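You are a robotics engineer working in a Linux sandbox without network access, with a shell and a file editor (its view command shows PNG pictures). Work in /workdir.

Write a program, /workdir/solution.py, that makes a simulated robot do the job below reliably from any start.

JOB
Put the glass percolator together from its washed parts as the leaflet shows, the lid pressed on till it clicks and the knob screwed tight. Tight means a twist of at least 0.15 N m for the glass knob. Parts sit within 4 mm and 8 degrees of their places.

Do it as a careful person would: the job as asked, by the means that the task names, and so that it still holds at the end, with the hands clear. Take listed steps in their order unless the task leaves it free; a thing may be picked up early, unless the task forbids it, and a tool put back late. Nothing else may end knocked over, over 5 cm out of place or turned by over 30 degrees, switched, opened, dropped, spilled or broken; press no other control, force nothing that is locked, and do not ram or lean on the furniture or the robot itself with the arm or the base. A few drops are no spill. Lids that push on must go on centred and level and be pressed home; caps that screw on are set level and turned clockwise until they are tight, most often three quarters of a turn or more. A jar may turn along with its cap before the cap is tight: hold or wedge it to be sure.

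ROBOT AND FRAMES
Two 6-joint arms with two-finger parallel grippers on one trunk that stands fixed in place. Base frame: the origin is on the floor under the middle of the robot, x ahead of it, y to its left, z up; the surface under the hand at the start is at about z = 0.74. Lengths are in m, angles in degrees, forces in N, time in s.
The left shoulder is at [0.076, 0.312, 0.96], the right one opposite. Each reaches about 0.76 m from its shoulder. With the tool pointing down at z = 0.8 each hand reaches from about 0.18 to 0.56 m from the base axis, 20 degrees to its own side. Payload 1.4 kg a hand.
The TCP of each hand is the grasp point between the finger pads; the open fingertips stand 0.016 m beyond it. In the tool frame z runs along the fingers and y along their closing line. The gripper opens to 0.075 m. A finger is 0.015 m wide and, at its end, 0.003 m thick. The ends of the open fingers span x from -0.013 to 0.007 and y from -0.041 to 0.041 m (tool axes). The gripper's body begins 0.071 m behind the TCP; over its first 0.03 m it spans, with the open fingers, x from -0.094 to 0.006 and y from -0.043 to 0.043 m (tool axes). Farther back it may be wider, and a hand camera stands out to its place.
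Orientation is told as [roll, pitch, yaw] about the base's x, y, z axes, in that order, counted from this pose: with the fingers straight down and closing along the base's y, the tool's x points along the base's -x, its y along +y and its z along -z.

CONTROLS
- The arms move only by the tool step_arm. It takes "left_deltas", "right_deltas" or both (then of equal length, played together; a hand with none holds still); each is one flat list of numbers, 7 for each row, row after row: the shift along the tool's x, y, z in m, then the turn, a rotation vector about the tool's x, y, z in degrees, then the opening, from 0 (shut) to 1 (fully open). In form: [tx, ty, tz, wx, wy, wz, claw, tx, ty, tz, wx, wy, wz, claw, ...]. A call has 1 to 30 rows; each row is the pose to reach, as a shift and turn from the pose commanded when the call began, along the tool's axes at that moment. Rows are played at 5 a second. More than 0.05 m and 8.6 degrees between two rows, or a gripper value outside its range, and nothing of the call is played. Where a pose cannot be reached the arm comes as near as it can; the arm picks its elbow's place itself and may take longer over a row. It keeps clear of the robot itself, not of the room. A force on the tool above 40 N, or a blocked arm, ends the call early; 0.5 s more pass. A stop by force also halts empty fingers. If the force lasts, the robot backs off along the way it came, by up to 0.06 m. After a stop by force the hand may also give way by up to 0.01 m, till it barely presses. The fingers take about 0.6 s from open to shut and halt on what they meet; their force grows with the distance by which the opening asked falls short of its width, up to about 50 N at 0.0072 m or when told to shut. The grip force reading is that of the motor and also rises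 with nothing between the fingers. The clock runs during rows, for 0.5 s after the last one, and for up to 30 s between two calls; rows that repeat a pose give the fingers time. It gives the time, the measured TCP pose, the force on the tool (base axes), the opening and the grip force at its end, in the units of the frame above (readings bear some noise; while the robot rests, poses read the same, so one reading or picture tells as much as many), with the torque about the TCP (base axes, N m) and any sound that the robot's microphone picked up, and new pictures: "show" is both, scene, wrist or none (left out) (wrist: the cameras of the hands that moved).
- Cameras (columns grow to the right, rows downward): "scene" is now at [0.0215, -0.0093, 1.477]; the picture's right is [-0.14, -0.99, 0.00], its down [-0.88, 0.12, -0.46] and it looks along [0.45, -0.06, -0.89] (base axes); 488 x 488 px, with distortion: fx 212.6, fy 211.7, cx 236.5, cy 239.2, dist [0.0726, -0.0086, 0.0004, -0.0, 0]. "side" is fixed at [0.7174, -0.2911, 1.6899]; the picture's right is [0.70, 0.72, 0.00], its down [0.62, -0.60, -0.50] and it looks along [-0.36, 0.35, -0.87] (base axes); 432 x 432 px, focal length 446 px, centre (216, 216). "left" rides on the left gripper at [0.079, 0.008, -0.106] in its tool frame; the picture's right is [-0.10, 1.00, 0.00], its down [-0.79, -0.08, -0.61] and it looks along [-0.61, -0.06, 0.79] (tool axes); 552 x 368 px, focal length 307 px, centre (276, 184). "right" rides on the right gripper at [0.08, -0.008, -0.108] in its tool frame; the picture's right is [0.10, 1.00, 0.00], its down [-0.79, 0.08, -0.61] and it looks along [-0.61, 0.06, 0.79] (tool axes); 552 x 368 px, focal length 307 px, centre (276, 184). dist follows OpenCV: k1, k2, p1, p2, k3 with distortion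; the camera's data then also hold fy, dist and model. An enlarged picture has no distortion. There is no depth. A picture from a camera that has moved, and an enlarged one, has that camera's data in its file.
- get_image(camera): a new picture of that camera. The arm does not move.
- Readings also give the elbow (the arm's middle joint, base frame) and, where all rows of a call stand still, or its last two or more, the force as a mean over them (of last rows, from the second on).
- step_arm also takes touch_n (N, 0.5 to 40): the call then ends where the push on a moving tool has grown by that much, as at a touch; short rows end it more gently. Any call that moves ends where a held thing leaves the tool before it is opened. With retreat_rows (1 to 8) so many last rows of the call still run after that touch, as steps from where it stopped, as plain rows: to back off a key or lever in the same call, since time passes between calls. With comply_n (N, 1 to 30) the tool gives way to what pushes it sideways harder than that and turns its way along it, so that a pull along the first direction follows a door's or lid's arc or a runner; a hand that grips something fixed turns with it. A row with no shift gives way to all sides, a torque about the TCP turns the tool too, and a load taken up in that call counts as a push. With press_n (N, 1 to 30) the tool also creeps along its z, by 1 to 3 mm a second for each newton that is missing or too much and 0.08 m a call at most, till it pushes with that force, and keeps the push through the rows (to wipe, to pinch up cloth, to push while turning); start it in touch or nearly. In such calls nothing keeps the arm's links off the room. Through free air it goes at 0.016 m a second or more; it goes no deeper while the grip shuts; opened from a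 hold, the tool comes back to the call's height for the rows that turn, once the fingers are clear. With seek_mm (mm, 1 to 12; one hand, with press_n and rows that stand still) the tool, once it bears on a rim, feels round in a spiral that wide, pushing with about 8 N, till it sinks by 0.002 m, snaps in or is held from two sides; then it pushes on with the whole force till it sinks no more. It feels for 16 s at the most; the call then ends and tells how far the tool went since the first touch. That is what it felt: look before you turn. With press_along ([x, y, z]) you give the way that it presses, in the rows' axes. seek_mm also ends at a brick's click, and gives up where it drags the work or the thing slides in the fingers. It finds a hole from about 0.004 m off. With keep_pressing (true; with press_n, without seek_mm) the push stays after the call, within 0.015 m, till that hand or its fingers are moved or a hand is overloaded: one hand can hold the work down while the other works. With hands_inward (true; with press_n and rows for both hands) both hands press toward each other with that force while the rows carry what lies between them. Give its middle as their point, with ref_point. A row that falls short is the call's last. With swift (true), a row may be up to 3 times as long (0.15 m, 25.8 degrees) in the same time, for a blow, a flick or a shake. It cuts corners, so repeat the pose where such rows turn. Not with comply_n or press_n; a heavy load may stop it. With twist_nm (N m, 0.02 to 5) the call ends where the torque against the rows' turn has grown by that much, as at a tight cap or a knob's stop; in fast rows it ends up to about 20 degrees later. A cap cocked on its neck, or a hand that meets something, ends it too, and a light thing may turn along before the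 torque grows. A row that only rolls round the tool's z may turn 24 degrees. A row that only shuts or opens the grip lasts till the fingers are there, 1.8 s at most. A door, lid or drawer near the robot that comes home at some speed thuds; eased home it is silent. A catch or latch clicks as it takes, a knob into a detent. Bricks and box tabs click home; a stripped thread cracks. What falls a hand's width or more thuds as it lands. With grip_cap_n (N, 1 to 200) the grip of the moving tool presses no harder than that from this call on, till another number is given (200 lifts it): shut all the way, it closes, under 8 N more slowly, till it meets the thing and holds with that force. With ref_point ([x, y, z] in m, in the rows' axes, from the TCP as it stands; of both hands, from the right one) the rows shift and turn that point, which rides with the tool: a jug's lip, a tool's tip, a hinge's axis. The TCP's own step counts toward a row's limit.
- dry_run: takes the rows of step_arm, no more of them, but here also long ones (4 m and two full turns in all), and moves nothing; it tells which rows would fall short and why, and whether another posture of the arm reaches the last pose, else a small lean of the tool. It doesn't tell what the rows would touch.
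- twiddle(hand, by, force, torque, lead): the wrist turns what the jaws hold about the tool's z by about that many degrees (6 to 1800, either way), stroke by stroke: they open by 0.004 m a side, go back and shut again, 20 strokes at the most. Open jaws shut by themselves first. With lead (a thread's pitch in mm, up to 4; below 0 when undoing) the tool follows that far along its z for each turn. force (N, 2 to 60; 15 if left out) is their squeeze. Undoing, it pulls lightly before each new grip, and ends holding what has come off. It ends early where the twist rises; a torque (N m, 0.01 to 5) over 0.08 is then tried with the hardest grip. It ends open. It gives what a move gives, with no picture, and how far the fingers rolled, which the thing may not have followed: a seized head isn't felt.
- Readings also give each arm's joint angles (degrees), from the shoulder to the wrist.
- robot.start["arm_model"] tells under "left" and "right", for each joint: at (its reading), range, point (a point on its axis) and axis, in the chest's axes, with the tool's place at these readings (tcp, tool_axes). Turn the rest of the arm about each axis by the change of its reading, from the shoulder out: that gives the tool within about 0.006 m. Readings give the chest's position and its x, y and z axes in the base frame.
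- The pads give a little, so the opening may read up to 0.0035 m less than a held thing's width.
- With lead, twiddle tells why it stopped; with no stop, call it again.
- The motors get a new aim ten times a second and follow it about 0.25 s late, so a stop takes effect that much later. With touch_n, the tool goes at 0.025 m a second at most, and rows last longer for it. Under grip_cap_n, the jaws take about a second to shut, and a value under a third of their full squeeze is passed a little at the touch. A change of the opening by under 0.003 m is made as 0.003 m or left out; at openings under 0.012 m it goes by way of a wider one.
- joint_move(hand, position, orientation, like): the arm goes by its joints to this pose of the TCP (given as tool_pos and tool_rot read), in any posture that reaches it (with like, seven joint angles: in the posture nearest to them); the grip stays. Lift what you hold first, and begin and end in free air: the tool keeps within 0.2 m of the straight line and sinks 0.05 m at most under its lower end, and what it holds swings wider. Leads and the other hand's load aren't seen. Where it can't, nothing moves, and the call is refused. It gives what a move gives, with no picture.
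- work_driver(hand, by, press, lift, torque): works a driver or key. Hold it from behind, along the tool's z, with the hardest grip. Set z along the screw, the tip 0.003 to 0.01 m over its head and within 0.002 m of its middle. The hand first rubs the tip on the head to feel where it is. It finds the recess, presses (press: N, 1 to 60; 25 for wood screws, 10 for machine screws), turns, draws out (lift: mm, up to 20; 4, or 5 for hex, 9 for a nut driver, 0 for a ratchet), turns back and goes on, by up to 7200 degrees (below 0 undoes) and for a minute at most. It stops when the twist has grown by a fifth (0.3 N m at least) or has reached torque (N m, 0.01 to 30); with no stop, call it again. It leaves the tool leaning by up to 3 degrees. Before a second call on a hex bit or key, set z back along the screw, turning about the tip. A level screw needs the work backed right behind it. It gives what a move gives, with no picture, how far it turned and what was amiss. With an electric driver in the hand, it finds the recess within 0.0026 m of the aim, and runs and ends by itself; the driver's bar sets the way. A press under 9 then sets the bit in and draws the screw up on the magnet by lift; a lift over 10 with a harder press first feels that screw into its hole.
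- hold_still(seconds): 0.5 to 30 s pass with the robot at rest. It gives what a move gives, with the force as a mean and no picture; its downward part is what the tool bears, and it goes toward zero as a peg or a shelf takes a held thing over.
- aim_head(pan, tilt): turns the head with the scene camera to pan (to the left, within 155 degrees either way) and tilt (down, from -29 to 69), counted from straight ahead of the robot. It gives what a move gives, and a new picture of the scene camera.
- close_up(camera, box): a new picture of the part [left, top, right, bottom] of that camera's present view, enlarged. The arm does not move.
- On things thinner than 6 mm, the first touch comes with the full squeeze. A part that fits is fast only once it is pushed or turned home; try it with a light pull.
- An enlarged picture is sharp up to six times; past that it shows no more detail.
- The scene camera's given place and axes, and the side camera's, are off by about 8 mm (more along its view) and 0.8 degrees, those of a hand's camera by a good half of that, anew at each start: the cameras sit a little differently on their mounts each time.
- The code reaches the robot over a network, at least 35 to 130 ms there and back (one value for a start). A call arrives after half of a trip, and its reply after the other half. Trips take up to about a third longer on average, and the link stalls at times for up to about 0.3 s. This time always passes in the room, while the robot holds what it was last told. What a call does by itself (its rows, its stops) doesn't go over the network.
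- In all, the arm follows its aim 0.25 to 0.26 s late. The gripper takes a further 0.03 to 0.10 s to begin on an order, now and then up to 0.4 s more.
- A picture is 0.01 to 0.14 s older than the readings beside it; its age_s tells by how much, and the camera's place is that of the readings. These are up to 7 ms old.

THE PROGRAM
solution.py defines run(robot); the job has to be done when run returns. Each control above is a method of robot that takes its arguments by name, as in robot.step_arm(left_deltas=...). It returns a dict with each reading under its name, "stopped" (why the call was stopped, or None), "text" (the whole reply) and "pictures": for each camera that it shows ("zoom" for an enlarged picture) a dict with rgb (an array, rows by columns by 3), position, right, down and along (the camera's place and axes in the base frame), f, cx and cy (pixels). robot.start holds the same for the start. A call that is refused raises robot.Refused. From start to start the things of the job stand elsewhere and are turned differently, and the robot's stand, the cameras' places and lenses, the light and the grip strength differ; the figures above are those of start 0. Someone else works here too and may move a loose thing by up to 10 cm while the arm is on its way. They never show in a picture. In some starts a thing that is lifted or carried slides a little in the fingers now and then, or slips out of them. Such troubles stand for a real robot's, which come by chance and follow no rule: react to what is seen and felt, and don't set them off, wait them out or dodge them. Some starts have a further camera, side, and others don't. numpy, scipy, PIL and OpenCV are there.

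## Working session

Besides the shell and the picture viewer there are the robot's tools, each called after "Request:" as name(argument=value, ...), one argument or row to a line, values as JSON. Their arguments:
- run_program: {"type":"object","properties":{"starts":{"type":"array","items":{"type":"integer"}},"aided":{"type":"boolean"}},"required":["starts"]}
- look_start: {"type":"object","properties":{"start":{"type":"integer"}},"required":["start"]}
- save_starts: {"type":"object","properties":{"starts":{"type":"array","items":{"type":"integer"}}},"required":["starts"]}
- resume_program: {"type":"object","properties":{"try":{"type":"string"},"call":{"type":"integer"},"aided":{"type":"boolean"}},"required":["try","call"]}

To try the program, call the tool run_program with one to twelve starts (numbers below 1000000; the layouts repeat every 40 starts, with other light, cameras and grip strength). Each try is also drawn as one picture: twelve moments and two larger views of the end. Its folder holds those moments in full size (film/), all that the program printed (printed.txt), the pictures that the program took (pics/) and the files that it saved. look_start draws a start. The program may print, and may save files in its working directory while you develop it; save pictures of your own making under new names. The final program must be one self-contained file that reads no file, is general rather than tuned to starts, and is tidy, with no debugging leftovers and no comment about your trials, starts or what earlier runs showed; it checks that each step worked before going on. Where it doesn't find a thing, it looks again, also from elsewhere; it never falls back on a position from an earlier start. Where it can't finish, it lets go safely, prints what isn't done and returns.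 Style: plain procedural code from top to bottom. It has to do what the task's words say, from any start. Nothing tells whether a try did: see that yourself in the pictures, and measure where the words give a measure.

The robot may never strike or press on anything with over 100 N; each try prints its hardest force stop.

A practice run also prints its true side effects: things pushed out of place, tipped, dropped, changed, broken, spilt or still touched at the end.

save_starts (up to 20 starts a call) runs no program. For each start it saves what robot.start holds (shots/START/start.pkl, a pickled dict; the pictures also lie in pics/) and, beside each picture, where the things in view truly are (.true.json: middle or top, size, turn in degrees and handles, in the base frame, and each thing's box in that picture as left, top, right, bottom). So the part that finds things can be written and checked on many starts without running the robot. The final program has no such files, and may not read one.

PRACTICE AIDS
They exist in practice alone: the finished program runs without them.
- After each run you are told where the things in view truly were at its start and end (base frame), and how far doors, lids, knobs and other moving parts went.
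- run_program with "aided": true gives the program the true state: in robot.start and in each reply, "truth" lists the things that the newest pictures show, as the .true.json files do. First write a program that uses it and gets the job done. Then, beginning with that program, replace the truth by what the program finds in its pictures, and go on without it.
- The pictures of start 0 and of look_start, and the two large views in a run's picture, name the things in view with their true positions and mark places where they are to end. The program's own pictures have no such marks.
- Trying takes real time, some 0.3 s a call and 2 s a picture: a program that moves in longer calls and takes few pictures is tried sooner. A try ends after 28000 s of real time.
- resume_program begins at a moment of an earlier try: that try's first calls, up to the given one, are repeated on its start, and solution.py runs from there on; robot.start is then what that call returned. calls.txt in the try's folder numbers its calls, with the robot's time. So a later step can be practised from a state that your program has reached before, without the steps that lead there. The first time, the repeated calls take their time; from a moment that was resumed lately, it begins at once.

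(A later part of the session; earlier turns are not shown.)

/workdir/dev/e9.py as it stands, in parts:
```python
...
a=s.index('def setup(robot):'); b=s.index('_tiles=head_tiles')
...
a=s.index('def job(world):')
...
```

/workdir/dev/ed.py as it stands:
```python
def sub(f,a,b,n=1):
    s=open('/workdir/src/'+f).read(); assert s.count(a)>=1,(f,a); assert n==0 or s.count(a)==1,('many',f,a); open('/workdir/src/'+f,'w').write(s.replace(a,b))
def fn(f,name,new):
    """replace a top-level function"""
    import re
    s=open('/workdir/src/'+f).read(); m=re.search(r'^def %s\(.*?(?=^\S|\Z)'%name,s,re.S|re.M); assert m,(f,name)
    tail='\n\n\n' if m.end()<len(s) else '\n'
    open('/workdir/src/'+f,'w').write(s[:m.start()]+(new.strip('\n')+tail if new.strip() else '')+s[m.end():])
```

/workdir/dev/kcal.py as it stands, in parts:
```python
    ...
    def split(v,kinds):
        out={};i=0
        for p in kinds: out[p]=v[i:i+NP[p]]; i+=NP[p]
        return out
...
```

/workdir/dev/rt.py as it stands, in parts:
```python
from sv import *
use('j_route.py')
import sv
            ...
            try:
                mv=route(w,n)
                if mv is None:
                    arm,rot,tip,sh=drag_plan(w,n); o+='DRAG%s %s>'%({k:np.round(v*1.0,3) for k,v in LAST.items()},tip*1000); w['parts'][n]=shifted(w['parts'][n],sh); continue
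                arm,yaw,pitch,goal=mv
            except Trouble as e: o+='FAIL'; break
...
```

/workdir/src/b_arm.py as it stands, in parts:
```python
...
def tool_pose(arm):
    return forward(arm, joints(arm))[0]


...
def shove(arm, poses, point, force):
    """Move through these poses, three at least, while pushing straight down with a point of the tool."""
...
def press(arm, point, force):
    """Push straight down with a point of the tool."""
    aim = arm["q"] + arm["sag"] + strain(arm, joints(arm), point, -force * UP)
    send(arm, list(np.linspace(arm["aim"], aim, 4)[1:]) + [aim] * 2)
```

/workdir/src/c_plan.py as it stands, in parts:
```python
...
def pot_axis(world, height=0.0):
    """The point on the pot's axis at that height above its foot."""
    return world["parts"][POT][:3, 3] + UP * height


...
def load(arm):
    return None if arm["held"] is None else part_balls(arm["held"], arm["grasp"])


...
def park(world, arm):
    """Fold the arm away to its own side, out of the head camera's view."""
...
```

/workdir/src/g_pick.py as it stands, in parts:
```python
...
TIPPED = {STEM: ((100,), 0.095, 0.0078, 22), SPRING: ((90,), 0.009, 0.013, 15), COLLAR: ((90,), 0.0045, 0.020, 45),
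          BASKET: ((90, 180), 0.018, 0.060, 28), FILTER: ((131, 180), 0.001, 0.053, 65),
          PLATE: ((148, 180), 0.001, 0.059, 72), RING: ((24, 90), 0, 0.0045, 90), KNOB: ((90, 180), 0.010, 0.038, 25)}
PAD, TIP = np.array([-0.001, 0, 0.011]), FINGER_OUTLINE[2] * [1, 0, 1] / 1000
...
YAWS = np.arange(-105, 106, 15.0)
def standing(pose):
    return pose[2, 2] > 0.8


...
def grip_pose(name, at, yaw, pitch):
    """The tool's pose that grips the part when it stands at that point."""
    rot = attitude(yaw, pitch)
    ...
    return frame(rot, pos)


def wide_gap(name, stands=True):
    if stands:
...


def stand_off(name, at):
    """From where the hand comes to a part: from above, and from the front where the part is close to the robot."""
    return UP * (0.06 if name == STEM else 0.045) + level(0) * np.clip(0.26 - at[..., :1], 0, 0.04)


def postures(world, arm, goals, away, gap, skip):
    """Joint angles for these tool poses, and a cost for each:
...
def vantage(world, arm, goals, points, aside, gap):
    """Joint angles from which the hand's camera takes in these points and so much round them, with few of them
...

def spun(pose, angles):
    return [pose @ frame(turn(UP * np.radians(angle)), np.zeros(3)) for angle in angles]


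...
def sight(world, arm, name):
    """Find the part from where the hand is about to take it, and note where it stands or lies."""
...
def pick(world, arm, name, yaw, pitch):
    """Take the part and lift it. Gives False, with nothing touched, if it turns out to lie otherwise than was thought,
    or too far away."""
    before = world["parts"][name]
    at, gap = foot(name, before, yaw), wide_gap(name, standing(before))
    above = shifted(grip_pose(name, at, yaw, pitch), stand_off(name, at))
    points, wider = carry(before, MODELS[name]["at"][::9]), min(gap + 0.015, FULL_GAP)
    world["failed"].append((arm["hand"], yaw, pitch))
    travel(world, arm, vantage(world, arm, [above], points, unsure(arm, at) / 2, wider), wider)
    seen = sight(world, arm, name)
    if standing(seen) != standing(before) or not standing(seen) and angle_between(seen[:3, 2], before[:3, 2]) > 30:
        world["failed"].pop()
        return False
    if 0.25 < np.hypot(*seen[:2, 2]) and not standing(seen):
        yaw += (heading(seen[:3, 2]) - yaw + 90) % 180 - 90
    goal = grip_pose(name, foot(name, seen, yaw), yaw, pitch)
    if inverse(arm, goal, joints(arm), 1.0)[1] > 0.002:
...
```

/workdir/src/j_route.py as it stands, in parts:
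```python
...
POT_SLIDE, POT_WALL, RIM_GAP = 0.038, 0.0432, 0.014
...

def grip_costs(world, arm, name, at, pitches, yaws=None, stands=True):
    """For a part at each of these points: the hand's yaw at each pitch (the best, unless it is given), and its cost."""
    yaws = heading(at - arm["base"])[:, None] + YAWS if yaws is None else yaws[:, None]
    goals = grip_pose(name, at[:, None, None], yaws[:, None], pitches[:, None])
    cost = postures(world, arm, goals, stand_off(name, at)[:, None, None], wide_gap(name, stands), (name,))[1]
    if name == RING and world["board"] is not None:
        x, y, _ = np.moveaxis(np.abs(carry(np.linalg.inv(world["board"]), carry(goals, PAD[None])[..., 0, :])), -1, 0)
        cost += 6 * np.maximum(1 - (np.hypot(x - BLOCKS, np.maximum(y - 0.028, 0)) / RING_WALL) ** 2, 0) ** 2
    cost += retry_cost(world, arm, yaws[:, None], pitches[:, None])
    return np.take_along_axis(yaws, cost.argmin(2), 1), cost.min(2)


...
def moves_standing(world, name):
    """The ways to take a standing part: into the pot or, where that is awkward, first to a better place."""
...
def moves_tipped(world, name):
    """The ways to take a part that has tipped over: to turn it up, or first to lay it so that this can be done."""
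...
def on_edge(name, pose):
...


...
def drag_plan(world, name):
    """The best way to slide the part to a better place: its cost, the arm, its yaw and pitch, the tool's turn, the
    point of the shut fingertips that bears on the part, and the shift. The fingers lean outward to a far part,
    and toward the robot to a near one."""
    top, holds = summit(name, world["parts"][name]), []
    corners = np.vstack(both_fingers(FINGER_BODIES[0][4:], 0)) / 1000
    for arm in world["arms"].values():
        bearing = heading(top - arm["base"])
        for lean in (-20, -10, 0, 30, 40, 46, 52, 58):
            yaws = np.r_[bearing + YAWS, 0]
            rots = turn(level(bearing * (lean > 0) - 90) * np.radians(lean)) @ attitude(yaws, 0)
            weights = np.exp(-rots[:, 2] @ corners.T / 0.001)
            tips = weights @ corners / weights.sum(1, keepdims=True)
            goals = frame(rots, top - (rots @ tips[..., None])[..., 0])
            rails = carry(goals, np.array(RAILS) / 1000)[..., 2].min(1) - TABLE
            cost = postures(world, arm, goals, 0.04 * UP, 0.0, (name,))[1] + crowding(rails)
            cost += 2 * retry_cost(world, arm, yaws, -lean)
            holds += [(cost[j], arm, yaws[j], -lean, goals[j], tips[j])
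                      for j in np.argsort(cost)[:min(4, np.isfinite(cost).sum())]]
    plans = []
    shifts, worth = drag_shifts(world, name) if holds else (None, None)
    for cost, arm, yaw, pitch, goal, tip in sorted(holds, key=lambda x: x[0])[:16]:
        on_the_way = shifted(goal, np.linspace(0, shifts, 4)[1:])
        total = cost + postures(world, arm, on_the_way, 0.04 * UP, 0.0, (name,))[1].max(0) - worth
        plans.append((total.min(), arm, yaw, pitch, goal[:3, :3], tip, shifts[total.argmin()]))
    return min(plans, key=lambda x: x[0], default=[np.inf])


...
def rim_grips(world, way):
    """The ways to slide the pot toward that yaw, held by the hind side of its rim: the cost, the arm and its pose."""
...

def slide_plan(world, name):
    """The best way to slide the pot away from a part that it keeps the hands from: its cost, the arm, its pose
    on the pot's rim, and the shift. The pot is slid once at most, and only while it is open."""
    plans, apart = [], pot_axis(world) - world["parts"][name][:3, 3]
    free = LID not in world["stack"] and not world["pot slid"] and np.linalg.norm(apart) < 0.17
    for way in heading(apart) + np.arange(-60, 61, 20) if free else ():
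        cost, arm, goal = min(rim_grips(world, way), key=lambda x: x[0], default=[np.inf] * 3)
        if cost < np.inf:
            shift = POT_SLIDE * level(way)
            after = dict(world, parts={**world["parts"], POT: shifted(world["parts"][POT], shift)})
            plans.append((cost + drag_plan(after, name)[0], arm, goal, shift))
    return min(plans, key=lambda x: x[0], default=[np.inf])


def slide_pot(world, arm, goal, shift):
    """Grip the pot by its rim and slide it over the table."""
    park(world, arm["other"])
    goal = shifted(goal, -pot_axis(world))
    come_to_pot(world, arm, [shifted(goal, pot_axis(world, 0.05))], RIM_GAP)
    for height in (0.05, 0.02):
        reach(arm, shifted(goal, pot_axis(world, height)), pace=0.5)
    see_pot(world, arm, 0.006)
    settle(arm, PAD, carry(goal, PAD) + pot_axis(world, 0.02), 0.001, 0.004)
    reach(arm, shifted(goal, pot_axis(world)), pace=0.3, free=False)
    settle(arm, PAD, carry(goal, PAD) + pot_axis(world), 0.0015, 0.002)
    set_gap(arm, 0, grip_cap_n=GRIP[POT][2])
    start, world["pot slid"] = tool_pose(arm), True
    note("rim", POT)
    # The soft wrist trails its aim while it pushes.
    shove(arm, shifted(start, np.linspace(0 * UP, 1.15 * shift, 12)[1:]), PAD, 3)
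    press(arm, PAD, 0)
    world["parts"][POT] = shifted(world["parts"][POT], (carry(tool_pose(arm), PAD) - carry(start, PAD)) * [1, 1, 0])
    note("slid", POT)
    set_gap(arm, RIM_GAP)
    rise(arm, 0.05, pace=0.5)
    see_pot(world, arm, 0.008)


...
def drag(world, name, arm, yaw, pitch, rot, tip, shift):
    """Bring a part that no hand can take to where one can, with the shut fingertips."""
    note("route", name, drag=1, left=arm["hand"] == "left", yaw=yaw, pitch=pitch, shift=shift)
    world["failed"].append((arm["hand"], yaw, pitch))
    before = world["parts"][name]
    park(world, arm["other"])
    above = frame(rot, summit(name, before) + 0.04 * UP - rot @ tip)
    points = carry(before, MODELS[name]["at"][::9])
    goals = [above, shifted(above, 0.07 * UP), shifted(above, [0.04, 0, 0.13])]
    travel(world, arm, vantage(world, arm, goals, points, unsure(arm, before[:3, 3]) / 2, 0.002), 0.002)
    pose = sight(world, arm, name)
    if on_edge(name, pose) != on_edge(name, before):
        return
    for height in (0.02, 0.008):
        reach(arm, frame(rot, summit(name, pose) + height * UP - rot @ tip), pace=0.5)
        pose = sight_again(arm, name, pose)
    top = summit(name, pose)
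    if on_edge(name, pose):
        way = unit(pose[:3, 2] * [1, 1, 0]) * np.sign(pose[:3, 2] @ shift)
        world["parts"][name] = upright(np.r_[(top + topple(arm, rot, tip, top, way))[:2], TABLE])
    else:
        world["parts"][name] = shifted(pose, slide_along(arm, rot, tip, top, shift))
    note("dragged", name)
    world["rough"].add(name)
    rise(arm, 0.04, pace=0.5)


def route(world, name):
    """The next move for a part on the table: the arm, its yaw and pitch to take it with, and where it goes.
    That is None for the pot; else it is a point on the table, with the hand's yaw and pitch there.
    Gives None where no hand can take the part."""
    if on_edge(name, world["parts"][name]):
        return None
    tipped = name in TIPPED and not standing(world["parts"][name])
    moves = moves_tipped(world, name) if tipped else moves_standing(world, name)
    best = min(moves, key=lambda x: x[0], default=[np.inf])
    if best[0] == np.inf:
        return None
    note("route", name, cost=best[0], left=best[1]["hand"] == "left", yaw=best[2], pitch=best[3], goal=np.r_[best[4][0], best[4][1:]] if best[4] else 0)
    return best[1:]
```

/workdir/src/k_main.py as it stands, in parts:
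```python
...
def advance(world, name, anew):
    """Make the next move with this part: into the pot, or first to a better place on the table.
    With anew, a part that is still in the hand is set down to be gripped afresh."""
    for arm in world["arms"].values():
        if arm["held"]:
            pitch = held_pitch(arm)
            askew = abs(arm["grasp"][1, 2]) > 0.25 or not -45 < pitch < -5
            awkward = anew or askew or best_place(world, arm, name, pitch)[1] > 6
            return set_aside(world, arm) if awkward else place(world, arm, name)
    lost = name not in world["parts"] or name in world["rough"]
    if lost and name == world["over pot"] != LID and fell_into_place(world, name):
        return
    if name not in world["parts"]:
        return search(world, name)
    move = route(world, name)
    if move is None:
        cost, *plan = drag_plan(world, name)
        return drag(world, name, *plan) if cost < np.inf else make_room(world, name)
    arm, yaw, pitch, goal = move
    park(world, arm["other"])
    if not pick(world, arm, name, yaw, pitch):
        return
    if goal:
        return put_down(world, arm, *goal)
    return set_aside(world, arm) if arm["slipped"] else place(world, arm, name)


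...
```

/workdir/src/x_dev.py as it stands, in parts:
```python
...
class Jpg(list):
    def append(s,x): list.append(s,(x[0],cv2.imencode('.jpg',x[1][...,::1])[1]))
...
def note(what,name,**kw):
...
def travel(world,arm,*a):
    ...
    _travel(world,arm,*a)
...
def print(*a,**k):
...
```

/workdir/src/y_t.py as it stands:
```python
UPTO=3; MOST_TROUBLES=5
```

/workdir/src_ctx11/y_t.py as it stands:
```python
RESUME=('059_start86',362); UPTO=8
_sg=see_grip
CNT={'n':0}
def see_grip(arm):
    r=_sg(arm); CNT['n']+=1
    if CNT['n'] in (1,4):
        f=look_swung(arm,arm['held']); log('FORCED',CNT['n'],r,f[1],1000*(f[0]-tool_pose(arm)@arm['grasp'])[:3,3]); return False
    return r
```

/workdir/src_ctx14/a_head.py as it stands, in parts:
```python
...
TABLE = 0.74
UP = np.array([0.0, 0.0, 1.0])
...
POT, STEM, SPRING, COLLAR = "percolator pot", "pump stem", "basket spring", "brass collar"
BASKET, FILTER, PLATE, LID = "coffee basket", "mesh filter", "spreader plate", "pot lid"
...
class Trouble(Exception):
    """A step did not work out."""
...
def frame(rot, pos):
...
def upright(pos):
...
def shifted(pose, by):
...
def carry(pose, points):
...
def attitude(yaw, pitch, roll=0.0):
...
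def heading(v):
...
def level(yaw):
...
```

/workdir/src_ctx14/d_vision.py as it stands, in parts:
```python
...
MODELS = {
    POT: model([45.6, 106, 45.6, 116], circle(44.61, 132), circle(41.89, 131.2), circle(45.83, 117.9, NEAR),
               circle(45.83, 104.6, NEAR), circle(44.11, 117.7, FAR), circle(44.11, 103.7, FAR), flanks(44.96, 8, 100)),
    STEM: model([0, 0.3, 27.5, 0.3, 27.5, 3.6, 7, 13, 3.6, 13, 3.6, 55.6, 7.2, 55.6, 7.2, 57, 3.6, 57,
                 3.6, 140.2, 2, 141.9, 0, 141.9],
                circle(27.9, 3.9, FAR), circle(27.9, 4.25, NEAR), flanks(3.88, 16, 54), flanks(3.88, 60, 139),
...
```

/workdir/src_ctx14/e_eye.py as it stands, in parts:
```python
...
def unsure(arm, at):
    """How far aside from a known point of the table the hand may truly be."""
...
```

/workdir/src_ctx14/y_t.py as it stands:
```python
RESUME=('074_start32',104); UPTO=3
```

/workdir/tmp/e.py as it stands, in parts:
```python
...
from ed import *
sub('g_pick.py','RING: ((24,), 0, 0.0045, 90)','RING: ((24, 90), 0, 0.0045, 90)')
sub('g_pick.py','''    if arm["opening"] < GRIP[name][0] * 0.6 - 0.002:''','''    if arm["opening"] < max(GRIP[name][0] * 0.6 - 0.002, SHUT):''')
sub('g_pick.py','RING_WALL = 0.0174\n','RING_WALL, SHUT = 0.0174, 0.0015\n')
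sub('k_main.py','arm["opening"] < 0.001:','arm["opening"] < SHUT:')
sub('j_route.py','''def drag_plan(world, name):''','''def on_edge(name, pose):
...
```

```bash
cd /workdir/dev; grep -n "stand_off\|route(" ../src/*.py | grep -v "^../src/x_"; python3 - <<'E'
from ed import *
fn('g_pick.py','stand_off','''def stand_off(world, name, at):
    """From where the hand comes to a part: from above, and from the front where the part is close to the robot,
    unless the pot stands there."""
    front = np.clip(0.26 - at[..., :1], 0, 0.04)
    if POT in world["parts"]:
        front = front * (np.linalg.norm((at + [0.13, 0, 0] - pot_axis(world))[..., :2], axis=-1, keepdims=True) > 0.09)
    return UP * (0.06 if name == STEM else 0.045) + level(0) * front
''')
import re
for f in ('g_pick.py','j_route.py','k_main.py'):
    p='/workdir/src/'+f; s=open(p).read(); s=re.sub(r'(?<!def )stand_off\(','stand_off(world, ',s); open(p,'w').write(s)
sub('g_pick.py','''def spun(pose, angles):''','''def higher(pose):
    """This tool pose, and some above it from which the camera sees farther in under the robot's platform."""
    return [pose, shifted(pose, 0.07 * UP), shifted(pose, [0.04, 0, 0.13])]


def spun(pose, angles):''')
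sub('g_pick.py','vantage(world, arm, [above], points, unsure(arm, at) / 2, wider), wider)','vantage(world, arm, higher(above), points, unsure(arm, at) / 2, wider), wider)')
sub('j_route.py','''    goals = [above, shifted(above, 0.07 * UP), shifted(above, [0.04, 0, 0.13])]
    travel(world, arm, vantage(world, arm, goals, points, unsure(arm, before[:3, 3]) / 2, 0.002), 0.002)
''','''    travel(world, arm, vantage(world, arm, higher(above), points, unsure(arm, before[:3, 3]) / 2, 0.002), 0.002)
''')
sub('j_route.py','''    yaws = heading(at - arm["base"])[:, None] + YAWS if yaws is None else yaws[:, None]
    goals = grip_pose(name, at[:, None, None], yaws[:, None], pitches[:, None])
    cost = postures(world, arm, goals, stand_off(world, name, at)[:, None, None], wide_gap(name, stands), (name,))[1]
''','''    yaws = yaws_at(arm, at) if yaws is None else yaws[:, None]
    goals = grip_pose(name, at[:, None, None], yaws[:, None], pitches[:, None])
    away = stand_off(world, name, at)[:, None, None]
    cost = postures(world, arm, goals, away, wide_gap(name, stands), (name,))[1]
''')
sub('j_route.py','''def grip_costs(''','''def yaws_at(arm, at):
    """The yaws that the hand can have at these points. One of them is square to the robot's platform."""
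    return 15 * np.round(heading(at - arm["base"]) / 15)[..., None] + YAWS


def grip_costs(''')
sub('j_route.py','''        bearing = heading(top - arm["base"])
        for lean in (-20, -10, 0, 30, 40, 46, 52, 58):
            yaws = np.r_[bearing + YAWS, 0]
''','''        bearing, yaws = heading(top - arm["base"]), yaws_at(arm, top)
        for lean in (-20, -10, 0, 30, 40, 46, 52, 58):
''')
fn('j_route.py','route','''def route(world, name):
    """The best next move for a part on the table: its cost, the arm, its yaw and pitch to take the part with, and
    where that goes. This is None for the pot; else it is a point on the table, with the hand's yaw and pitch there."""
    if on_edge(name, world["parts"][name]):
        return [np.inf]
    tipped = name in TIPPED and not standing(world["parts"][name])
    moves = moves_tipped(world, name) if tipped else moves_standing(world, name)
    return min(moves, key=lambda x: x[0], default=[np.inf])
''')
fn('j_route.py','slide_plan','''def slide_plan(world, name):
    """The best way to slide the pot away from a part that it keeps the hands from:
    its cost, the arm, its pose on the pot's rim, and the shift."""
    plans = []
    for way in heading(pot_axis(world) - world["parts"][name][:3, 3]) + np.arange(-50, 51, 25):
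        cost, arm, goal = min(rim_grips(world, way), key=lambda x: x[0], default=[np.inf] * 3)
        if cost < np.inf:
            shift = POT_SLIDE * level(way)
            after = dict(world, parts={**world["parts"], POT: shifted(world["parts"][POT], shift)})
            onward = route(after, name)[0]
            plans.append((cost + (onward if onward < np.inf else 40 + drag_plan(after, name)[0]), arm, goal, shift))
    return min(plans, key=lambda x: x[0], default=[np.inf])
''')
fn('j_route.py','make_room','''def inspect(world, name):
    """Look at a part from well above, with the hand on its side."""
    pose = world["parts"][name]
    arm = world["arms"]["left" if pose[1, 3] > pot_axis(world)[1] else "right"]
    rots = attitude(heading(pose[:3, 3] - arm["base"]) + np.array([0, 45, -45, 90, -90]), 0)
    goals = [frame(rot, pose[:3, 3] + 0.19 * UP + 0.06 * rot[:, 0]) for rot in rots]
    park(world, arm["other"])
    travel(world, arm, vantage(world, arm, goals, carry(pose, MODELS[name]["at"][::9]), 0.015, 0.03), 0.03)
    sight(world, arm, name)


def make_room(world, name):
    """Where not even the fingertips get at a part, it may be the pot that is in their way.
    It is slid aside once at most, while it is open, and only for a part that a hand has seen there."""
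    at = world["parts"][name][:3, 3]
    if LID not in world["stack"] and not world["pot slid"] and np.linalg.norm(pot_axis(world) - at) < 0.17:
        if name in world["rough"]:
            return inspect(world, name)
        cost, *plan = slide_plan(world, name)
        if cost < np.inf:
            note("route", POT, slide=cost, left=plan[0]["hand"] == "left", shift=plan[2] * 1000)
            return slide_pot(world, *plan)
    if name in world["rough"]:
        world["not at"].append((name, at))
    raise Trouble("no hand can take the %s where it is" % name)
''')
sub('j_route.py','''    # The soft wrist trails its aim while it pushes.
    shove(arm, shifted(start, np.linspace(0 * UP, 1.15 * shift, 12)[1:]), PAD, 3)
    press(arm, PAD, 0)
''','''    shove(arm, shifted(start, np.linspace(0 * UP, shift, 12)[1:]), PAD, 3)
    # The soft wrist trails its aim while it pushes, so it is aimed as much beyond the goal.
    lag = (carry(start, PAD) + shift - carry(tool_pose(arm), PAD)) * [1, 1, 0]
    shove(arm, shifted(start, np.linspace(shift, shift + lag * min(1, 0.012 / np.linalg.norm(lag)), 4)), PAD, 3)
    press(arm, PAD, 0)
''')
sub('k_main.py','''    move = route(world, name)
    if move is None:
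        cost, *plan = drag_plan(world, name)
        return drag(world, name, *plan) if cost < np.inf else make_room(world, name)
    arm, yaw, pitch, goal = move
''','''    cost, *move = route(world, name)
    if cost == np.inf:
        cost, *plan = drag_plan(world, name)
        return drag(world, name, *plan) if cost < np.inf else make_room(world, name)
    arm, yaw, pitch, goal = move
    note("route", name, cost=cost, left=arm["hand"] == "left", yaw=yaw, pitch=pitch, goal=np.r_[goal[0], goal[1:]] if goal else 0)
''')
E
cat > t17.py <<'E'
from t5 import *
for run,st in (('074_start32',104),('080_start72',None),('080_start192',None),('080_start112',None)):
  f=sorted(glob.glob('/workdir/runs/%s/state_*.pkl'%run),key=lambda f:int(re.findall(r'state_(\d+)',f)[0]))[2]
  w=pickle.load(open(f,'rb'))[0]; w['margin']=0.014; w['pot slid']=False
  print(run,pot_axis(w)*1000,[(1000*(carry(a['drift'],np.array([0.19,-0.02,0.82]))-[0.19,-0.02,0.82])).round(0) for a in w['arms'].values()])
  for at in ([0.185,-0.021],[0.177,-0.02]):
    w['parts'][COLLAR]=upright(np.r_[at,TABLE]); t=time.time()
    print(' ',at,route(w,COLLAR)[0],drag_plan(w,COLLAR)[0],end=' '); p=slide_plan(w,COLLAR); print(p[0],end=' ')
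    if p[0]<np.inf:
        after=dict(w,parts={**w['parts'],POT:shifted(w['parts'][POT],p[3])}); d=route(after,COLLAR); print(p[1]['hand'],p[3]*1000,d[0],d[0]<np.inf and (d[1]['hand'],d[2],d[3]),end=' ')
    print('%.0fs'%(time.time()-t),flush=True)
E
python3 t17.py
```

```text
../src/g_pick.py:73:def stand_off(name, at):
../src/g_pick.py:307:    above = shifted(grip_pose(name, at, yaw, pitch), stand_off(name, at))
../src/g_pick.py:320:    above = shifted(goal, stand_off(name, at))
../src/g_pick.py:335:    reach(arm, shifted(goal, stand_off(name, at)))
../src/j_route.py:24:    cost = postures(world, arm, goals, stand_off(name, at)[:, None, None], wide_gap(name, stands), (name,))[1]
../src/j_route.py:298:def route(world, name):
../src/k_main.py:21:            goal = shifted(tool_pose(arm), stand_off(None, tool_pose(arm)[:3, 3]) * [1, 1, 0])
../src/k_main.py:122:    move = route(world, name)
074_start32 [315.65 -45.05 743.46] [array([11., -4., -2.]), array([ 1.,  0., -6.])]
  [0.185, -0.021] inf inf 8.030102666769013 right [ 30.96 -22.03  -0.  ] 7.943062700033843 ('right', np.float64(0.0), np.float64(10.0)) 22s
  [0.177, -0.02] inf inf 11.917610988279947 left [29.21 24.3   0.  ] 11.820660881096346 ('right', np.float64(0.0), np.float64(10.0)) 22s
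080_start72 [310.92 -57.85 739.94] [array([  7., -11.,  -5.]), array([ 1.,  0., -6.])]
  [0.185, -0.021] inf inf 7.984824931062454 right [ 28.54 -25.09  -0.  ] 7.9225416126926715 ('right', np.float64(0.0), np.float64(10.0)) 22s
  [0.177, -0.02] inf inf 11.72670916700139 left [31.42 21.37  0.  ] 11.67854055029862 ('right', np.float64(0.0), np.float64(10.0)) 22s
080_start192 [318.28 -47.95 741.68] [array([14., -4., -3.]), array([ 1.,  0., -6.])]
  [0.185, -0.021] inf inf 7.993904630165136 right [ 30.57 -22.57  -0.  ] 7.910946073073395 ('right', np.float64(0.0), np.float64(10.0)) 22s
  [0.177, -0.02] 12.528487030404948 inf 11.802882835750735 left [29.61 23.82  0.  ] 11.705526685799677 ('right', np.float64(0.0), np.float64(10.0)) 23s
080_start112 [319.45 -60.74 743.26] [array([ 16., -16.,  -3.]), array([ 1.,  0., -6.])]
  [0.185, -0.021] inf 9.776198699421123 7.903162218261301 right [ 28.48 -25.16  -0.  ] 7.851487748488534 ('right', np.float64(0.0), np.float64(10.0)) 26s
  [0.177, -0.02] 12.581880028018915 6.336087797423707 11.778254944872078 left [31.49 21.27  0.  ] 11.733025572787856 ('right', np.float64(0.0), np.float64(10.0)) 26s
```

```bash
cd /workdir/dev; python3 - <<'E'
s=open('rt.py').read()
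s=s.replace('''                mv=route(w,n)
                if mv is None:
                    arm,rot,tip,sh=drag_plan(w,n); o+='DRAG%s %s>'%({k:np.round(v*1.0,3) for k,v in LAST.items()},tip*1000); w['parts'][n]=shifted(w['parts'][n],sh); continue
''','''                c,*mv=route(w,n); LAST={'cost':c}
                if c==np.inf:
                    c,*p=drag_plan(w,n)
                    if c==np.inf: raise Trouble()
                    sh=p[-1]; o+='DRAG%s%d,%d,%s>'%(p[0]['hand'][0],p[1],p[2],sh[:2]); w['parts'][n]=shifted(w['parts'][n],sh); continue
''')
open('rt.py','w').write(s)
E
(python3 rt.py $(seq 0 13) > ../tmp/rt_c1.txt 2>&1 &  python3 rt.py $(seq 14 27) > ../tmp/rt_c2.txt 2>&1; wait); cd ../tmp; cat rt_c1.txt rt_c2.txt | cut -c1-3,7- > rt_c.txt; python3 - <<'E'
import re
for a,b in zip(open('rt_b.txt'),open('rt_c.txt')):
    A=re.split(r' (?=\w\w\w:)',a.strip()); B=re.split(r' (?=\w\w\w:)',b.strip())
    d=[(x[:50],y[4:70]) for x,y in zip(A[1:],B[1:]) if x!=y]
    if d: print(A[0],d)
E
cd ..; dev/b.sh x_dev.py y_t.py
```

```text
1 [('ste:l-28(0)', 'r-28(0)'), ('col:r-28(0)', 'r-28(1)')]
5 [('col:l-28(1)', 'l-28(0)'), ('bas:r-34(2)', 'r-40(2)')]
6  [('fil:r-34(2)', 'r-28(1)'), ('rin:l-22(3)>r-22(0)', 'l-28(2)'), ('kno:r20(7)>r-22(0)', 'r-22(9)')]
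10  [('rin:l10(6)>l-22(0)', 'l10(5)>l-22(0)'), ('kno:l-46(8)>l-22(0)', 'l-46(9)>l-22(0)')]
14 [('spr:l-22(0)', 'l-22(1)')]
15  [('rin:l-34(1)', 'r-28(1)'), ('kno:r10(3)>r-22(0)', 'r10(4)>r-22(0)')]
18 [('col:l-22(0)', 'l-22(1)')]
19 [('ste:l-28(0)', 'l-28(1)')]
20 [("col:DRAG{'drag': np.float64(-6.867), 'left': np.fl", 'DRAGl-75,-58,[-0.09  0.  ]>l-40(4)')]
21  [('col:l-34(3)', 'l-34(4)')]
22  [('ste:r-28(0)', 'l-28(0)')]
23  [('spr:l-22(2)>r-28(0)', 'l-22(2)>r-28(1)'), ('col:r-28(0)', 'r-28(1)'), ("fil:DRAG{'drag': np.float64(-6.799), 'left': np.fl", 'DRAGr-45,-58,[-0.12 -0.03]>r-34(1)')]
24 [('spr:r-22(1)', 'r-28(1)')]
25  [('pla:l-22(0)', 'l-22(1)')]
```

Request:
run_program(
  starts=[72,192,312,352,392,432],
  aided=true,
)

```text
start 72: the program ran to its end; ended at 552 s after 273 calls; force stops 0; side effects: none; picture: runs/081_start72/film.png
truly, at the start (base frame, m): percolator pot middle [0.318, -0.036, 0.806], turned 91.0 degrees; pump stem middle [0.404, 0.142, 0.811], turned -138.0 degrees; basket spring middle [0.385, 0.317, 0.749], turned -78.0 degrees; brass collar middle [0.185, -0.02, 0.744], turned 16.0 degrees; coffee basket middle [0.473, -0.031, 0.758], turned -11.0 degrees; mesh filter middle [0.44, -0.142, 0.75], turned 137.0 degrees; spreader plate middle [0.45, 0.315, 0.748], turned -82.0 degrees; sealing ring middle [0.241, 0.261, 0.762], turned -124.0 degrees; pot lid middle [0.29, -0.277, 0.756], turned -125.0 degrees; glass knob middle [0.635, -0.191, 0.754], turned -36.0 degrees; draining board middle [0.269, 0.302, 0.75], turned -124.0 degrees; leaflet middle [0.687, 0.083, 0.873], turned -106.0 degrees
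truly, at the end (base frame, m): percolator pot middle [0.357, -0.04, 0.806], turned 94.0 degrees; pump stem middle [0.359, -0.052, 0.815], turned 171.0 degrees; basket spring middle [0.359, -0.052, 0.811], turned -143.0 degrees; brass collar middle [0.2, 0.025, 0.744], turned 20.0 degrees; coffee basket middle [0.473, -0.031, 0.758], turned -11.0 degrees; mesh filter middle [0.44, -0.142, 0.75], turned 137.0 degrees; spreader plate middle [0.45, 0.315, 0.748], turned -82.0 degrees; sealing ring middle [0.241, 0.261, 0.762], turned -124.0 degrees; pot lid middle [0.29, -0.277, 0.756], turned -125.0 degrees; glass knob middle [0.635, -0.191, 0.754], turned -36.0 degrees; draining board middle [0.269, 0.302, 0.75], turned -124.0 degrees
brass collar: the brass collar is not where it was
brass collar: the brass collar is not where it was
brass collar: the right arm stopped: out of reach
brass collar: the brass collar is not where it was
brass collar: the left arm stopped: out of reach
giving up: the brass collar could not be fitted
not done: brass collar, coffee basket, mesh filter, spreader plate, pot lid, sealing ring, glass knob
END 528s [('stem', 4, 0), ('spring', 62, 0), ('collar', 0, 0), ('basket', 0, 0), ('filter', 0, 0), ('plate', 0, 0), ('lid', 0, 0), ('ring', 20, 0), ('knob', 0, 0)]

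start 192: the program ran to its end; ended at 583 s after 263 calls; force stops 0; side effects: none; picture: runs/081_start192/film.png
truly, at the start (base frame, m): percolator pot middle [0.318, -0.036, 0.806], turned 91.0 degrees; pump stem middle [0.404, 0.142, 0.811], turned -138.0 degrees; basket spring middle [0.385, 0.317, 0.749], turned -78.0 degrees; brass collar middle [0.185, -0.02, 0.744], turned 16.0 degrees; coffee basket middle [0.473, -0.032, 0.758], turned -11.0 degrees; mesh filter middle [0.439, -0.142, 0.75], turned 137.0 degrees; spreader plate middle [0.45, 0.315, 0.748], turned -82.0 degrees; sealing ring middle [0.241, 0.261, 0.762], turned -124.0 degrees; pot lid middle [0.29, -0.277, 0.756], turned -125.0 degrees; glass knob middle [0.635, -0.191, 0.754], turned -37.0 degrees; draining board middle [0.269, 0.302, 0.75], turned -124.0 degrees
truly, at the end (base frame, m): percolator pot middle [0.318, -0.036, 0.806], turned 91.0 degrees; pump stem middle [0.318, -0.048, 0.815], turned 168.0 degrees; basket spring middle [0.318, -0.049, 0.811], turned -161.0 degrees; brass collar middle [0.185, -0.02, 0.744], turned 16.0 degrees; coffee basket middle [0.473, -0.032, 0.758], turned -11.0 degrees; mesh filter middle [0.439, -0.142, 0.75], turned 137.0 degrees; spreader plate middle [0.45, 0.315, 0.748], turned -82.0 degrees; sealing ring middle [0.241, 0.261, 0.762], turned -124.0 degrees; pot lid middle [0.29, -0.277, 0.756], turned -125.0 degrees; glass knob middle [0.635, -0.191, 0.754], turned -37.0 degrees; draining board middle [0.269, 0.302, 0.75], turned -124.0 degrees
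brass collar: the right arm stopped: out of reach
brass collar: no hand can take the brass collar where it is
brass collar: no hand can take the brass collar where it is
brass collar: no hand can take the brass collar where it is
brass collar: no hand can take the brass collar where it is
giving up: the brass collar could not be fitted
not done: brass collar, coffee basket, mesh filter, spreader plate, pot lid, sealing ring, glass knob
END 551s [('stem', 4, 0), ('spring', 62, 0), ('collar', 0, 0), ('basket', 0, 0), ('filter', 0, 0), ('plate', 0, 0), ('lid', 0, 0), ('ring', 20, 0), ('knob', 0, 0)]

start 312: the program ran to its end; ended at 598 s after 327 calls; force stops 0; side effects: none; picture: runs/081_start312/film.png
truly, at the start (base frame, m): percolator pot middle [0.318, -0.036, 0.806], turned 91.0 degrees; pump stem middle [0.404, 0.142, 0.811], turned -138.0 degrees; basket spring middle [0.385, 0.317, 0.749], turned -78.0 degrees; brass collar middle [0.185, -0.02, 0.744], turned 16.0 degrees; coffee basket middle [0.473, -0.032, 0.758], turned -11.0 degrees; mesh filter middle [0.439, -0.142, 0.75], turned 137.0 degrees; spreader plate middle [0.45, 0.315, 0.748], turned -82.0 degrees; sealing ring middle [0.241, 0.261, 0.762], turned -124.0 degrees; pot lid middle [0.29, -0.277, 0.756], turned -125.0 degrees; glass knob middle [0.635, -0.191, 0.754], turned -37.0 degrees; draining board middle [0.269, 0.302, 0.75], turned -124.0 degrees; leaflet middle [0.687, 0.083, 0.873], turned -106.0 degrees
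truly, at the end (base frame, m): percolator pot middle [0.352, -0.056, 0.806], turned 94.0 degrees; pump stem middle [0.353, -0.07, 0.815], turned 169.0 degrees; basket spring middle [0.353, -0.07, 0.811], turned -143.0 degrees; brass collar middle [0.352, -0.07, 0.824], turned 113.0 degrees; coffee basket middle [0.473, -0.032, 0.758], turned -11.0 degrees; mesh filter middle [0.439, -0.142, 0.75], turned 137.0 degrees; spreader plate middle [0.45, 0.315, 0.748], turned -82.0 degrees; sealing ring middle [0.241, 0.261, 0.762], turned -124.0 degrees; pot lid middle [0.29, -0.277, 0.756], turned -125.0 degrees; glass knob middle [0.635, -0.191, 0.754], turned -37.0 degrees; draining board middle [0.269, 0.302, 0.75], turned -124.0 degrees
brass collar: the brass collar is not where it was
brass collar: the right arm stopped: out of reach
giving up: upto
not done: coffee basket, mesh filter, spreader plate, pot lid, sealing ring, glass knob
END 557s [('stem', 4, 0), ('spring', 62, 0), ('collar', 80, 0), ('basket', 0, 0), ('filter', 0, 0), ('plate', 0, 0), ('lid', 0, 0), ('ring', 20, 0), ('knob', 0, 0)]

start 352: the program ran to its end; ended at 442 s after 255 calls; force stops 0; side effects: none; picture: runs/081_start352/film.png
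truly, at the start (base frame, m): percolator pot middle [0.318, -0.036, 0.806], turned 91.0 degrees; pump stem middle [0.404, 0.142, 0.811], turned -138.0 degrees; basket spring middle [0.385, 0.317, 0.749], turned -78.0 degrees; brass collar middle [0.185, -0.02, 0.744], turned 16.0 degrees; coffee basket middle [0.473, -0.031, 0.758], turned -11.0 degrees; mesh filter middle [0.44, -0.142, 0.75], turned 137.0 degrees; spreader plate middle [0.45, 0.315, 0.748], turned -82.0 degrees; sealing ring middle [0.241, 0.261, 0.762], turned -124.0 degrees; pot lid middle [0.29, -0.277, 0.756], turned -125.0 degrees; glass knob middle [0.635, -0.191, 0.754], turned -36.0 degrees; draining board middle [0.269, 0.302, 0.75], turned -124.0 degrees
truly, at the end (base frame, m): percolator pot middle [0.351, -0.059, 0.806], turned 92.0 degrees; pump stem middle [0.35, -0.072, 0.815], turned 169.0 degrees; basket spring middle [0.35, -0.073, 0.811], turned -160.0 degrees; brass collar middle [0.35, -0.073, 0.824], turned 84.0 degrees; coffee basket middle [0.473, -0.031, 0.758], turned -11.0 degrees; mesh filter middle [0.44, -0.142, 0.75], turned 137.0 degrees; spreader plate middle [0.45, 0.315, 0.748], turned -82.0 degrees; sealing ring middle [0.241, 0.261, 0.762], turned -124.0 degrees; pot lid middle [0.29, -0.277, 0.756], turned -125.0 degrees; glass knob middle [0.635, -0.191, 0.754], turned -36.0 degrees; draining board middle [0.269, 0.302, 0.75], turned -124.0 degrees
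brass collar: the right arm stopped: out of reach
giving up: upto
not done: coffee basket, mesh filter, spreader plate, pot lid, sealing ring, glass knob
END 431s [('stem', 4, 0), ('spring', 62, 0), ('collar', 80, 0), ('basket', 0, 0), ('filter', 0, 0), ('plate', 0, 0), ('lid', 0, 0), ('ring', 20, 0), ('knob', 0, 0)]

start 392: the program ran to its end; ended at 566 s after 273 calls; force stops 0; side effects: none; picture: runs/081_start392/film.png
truly, at the start (base frame, m): percolator pot middle [0.318, -0.036, 0.806], turned 91.0 degrees; pump stem middle [0.404, 0.142, 0.811], turned -138.0 degrees; brass collar middle [0.185, -0.02, 0.744], turned 16.0 degrees; coffee basket middle [0.473, -0.031, 0.758], turned -11.0 degrees; mesh filter middle [0.44, -0.142, 0.75], turned 137.0 degrees; spreader plate middle [0.45, 0.315, 0.748], turned -82.0 degrees; sealing ring middle [0.241, 0.261, 0.762], turned -124.0 degrees; pot lid middle [0.29, -0.277, 0.756], turned -125.0 degrees; glass knob middle [0.635, -0.191, 0.754], turned -36.0 degrees; draining board middle [0.269, 0.302, 0.75], turned -124.0 degrees
truly, at the end (base frame, m): percolator pot middle [0.352, -0.058, 0.806], turned 91.0 degrees; pump stem middle [0.352, -0.071, 0.815], turned 168.0 degrees; brass collar middle [0.185, -0.02, 0.744], turned 16.0 degrees; coffee basket middle [0.473, -0.031, 0.758], turned -11.0 degrees; mesh filter middle [0.44, -0.142, 0.75], turned 137.0 degrees; spreader plate middle [0.45, 0.315, 0.748], turned -82.0 degrees; sealing ring middle [0.241, 0.261, 0.762], turned -124.0 degrees; pot lid middle [0.29, -0.277, 0.756], turned -125.0 degrees; glass knob middle [0.635, -0.191, 0.754], turned -36.0 degrees; draining board middle [0.269, 0.302, 0.75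], turned -124.0 degrees
brass collar: the brass collar is not where it was
brass collar: the brass collar is not where it was
brass collar: the right arm stopped: out of reach
brass collar: the right arm stopped: out of reach
brass collar: the right arm stopped: out of reach
giving up: the brass collar could not be fitted
not done: brass collar, coffee basket, mesh filter, spreader plate, pot lid, sealing ring, glass knob
END 527s [('stem', 4, 0), ('spring', 62, 0), ('collar', 0, 0), ('basket', 0, 0), ('filter', 0, 0), ('plate', 0, 0), ('lid', 0, 0), ('ring', 20, 0), ('knob', 0, 0)]

start 432: the program ran to its end; ended at 478 s after 268 calls; force stops 0; side effects: none; picture: runs/081_start432/film.png
truly, at the start (base frame, m): percolator pot middle [0.318, -0.036, 0.806], turned 91.0 degrees; pump stem middle [0.404, 0.142, 0.811], turned -138.0 degrees; basket spring middle [0.385, 0.317, 0.749], turned -78.0 degrees; brass collar middle [0.185, -0.02, 0.744], turned 16.0 degrees; coffee basket middle [0.473, -0.032, 0.758], turned -11.0 degrees; mesh filter middle [0.439, -0.142, 0.75], turned 137.0 degrees; spreader plate middle [0.45, 0.315, 0.748], turned -82.0 degrees; sealing ring middle [0.241, 0.261, 0.762], turned -124.0 degrees; pot lid middle [0.29, -0.277, 0.756], turned -125.0 degrees; glass knob middle [0.635, -0.191, 0.754], turned -37.0 degrees; draining board middle [0.269, 0.302, 0.75], turned -124.0 degrees; leaflet middle [0.687, 0.083, 0.873], turned -106.0 degrees
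truly, at the end (base frame, m): percolator pot middle [0.35, -0.057, 0.806], turned 94.0 degrees; pump stem middle [0.35, -0.069, 0.815], turned 172.0 degrees; basket spring middle [0.35, -0.07, 0.811], turned -140.0 degrees; brass collar middle [0.351, -0.069, 0.824], turned 71.0 degrees; coffee basket middle [0.473, -0.032, 0.758], turned -11.0 degrees; mesh filter middle [0.439, -0.142, 0.75], turned 137.0 degrees; spreader plate middle [0.45, 0.315, 0.748], turned -82.0 degrees; sealing ring middle [0.241, 0.261, 0.762], turned -124.0 degrees; pot lid middle [0.29, -0.277, 0.756], turned -125.0 degrees; glass knob middle [0.635, -0.191, 0.754], turned -37.0 degrees; draining board middle [0.269, 0.302, 0.75], turned -124.0 degrees
brass collar: the right arm stopped: out of reach
giving up: upto
not done: coffee basket, mesh filter, spreader plate, pot lid, sealing ring, glass knob
END 477s [('stem', 4, 0), ('spring', 62, 0), ('collar', 80, 0), ('basket', 0, 0), ('filter', 0, 0), ('plate', 0, 0), ('lid', 0, 0), ('ring', 20, 0), ('knob', 0, 0)]
```

```bash
cd /workdir; ls; ls runs | tail -20; cat src/y_t.py; wc -l src/*.py
```

```text
dev
pics
runs
shots
solution.py
src
src_ctx10
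src_ctx11
src_ctx12
src_ctx13
src_ctx14
src_ctx2
src_ctx3
src_ctx4
src_ctx5
src_ctx6
src_ctx7
src_ctx8
src_ctx9
start0
tmp
077_start34
077_start35
077_start36
077_start37
077_start38
077_start39
078_start32
079_start32
080_start112
080_start152
080_start192
080_start232
080_start272
080_start72
081_start192
081_start312
081_start352
081_start392
081_start432
081_start72
UPTO=3; MOST_TROUBLES=5
    88 src/a_head.py
   213 src/b_arm.py
   155 src/c_plan.py
   332 src/d_vision.py
   100 src/e_eye.py
   327 src/f_survey.py
   375 src/g_pick.py
   361 src/h_place.py
   105 src/i_knob.py
   327 src/j_route.py
   210 src/k_main.py
    62 src/x_collect.py
   146 src/x_dev.py
    62 src/x_survey.py
    20 src/x_t.py
     1 src/y_t.py
  2884 total
```

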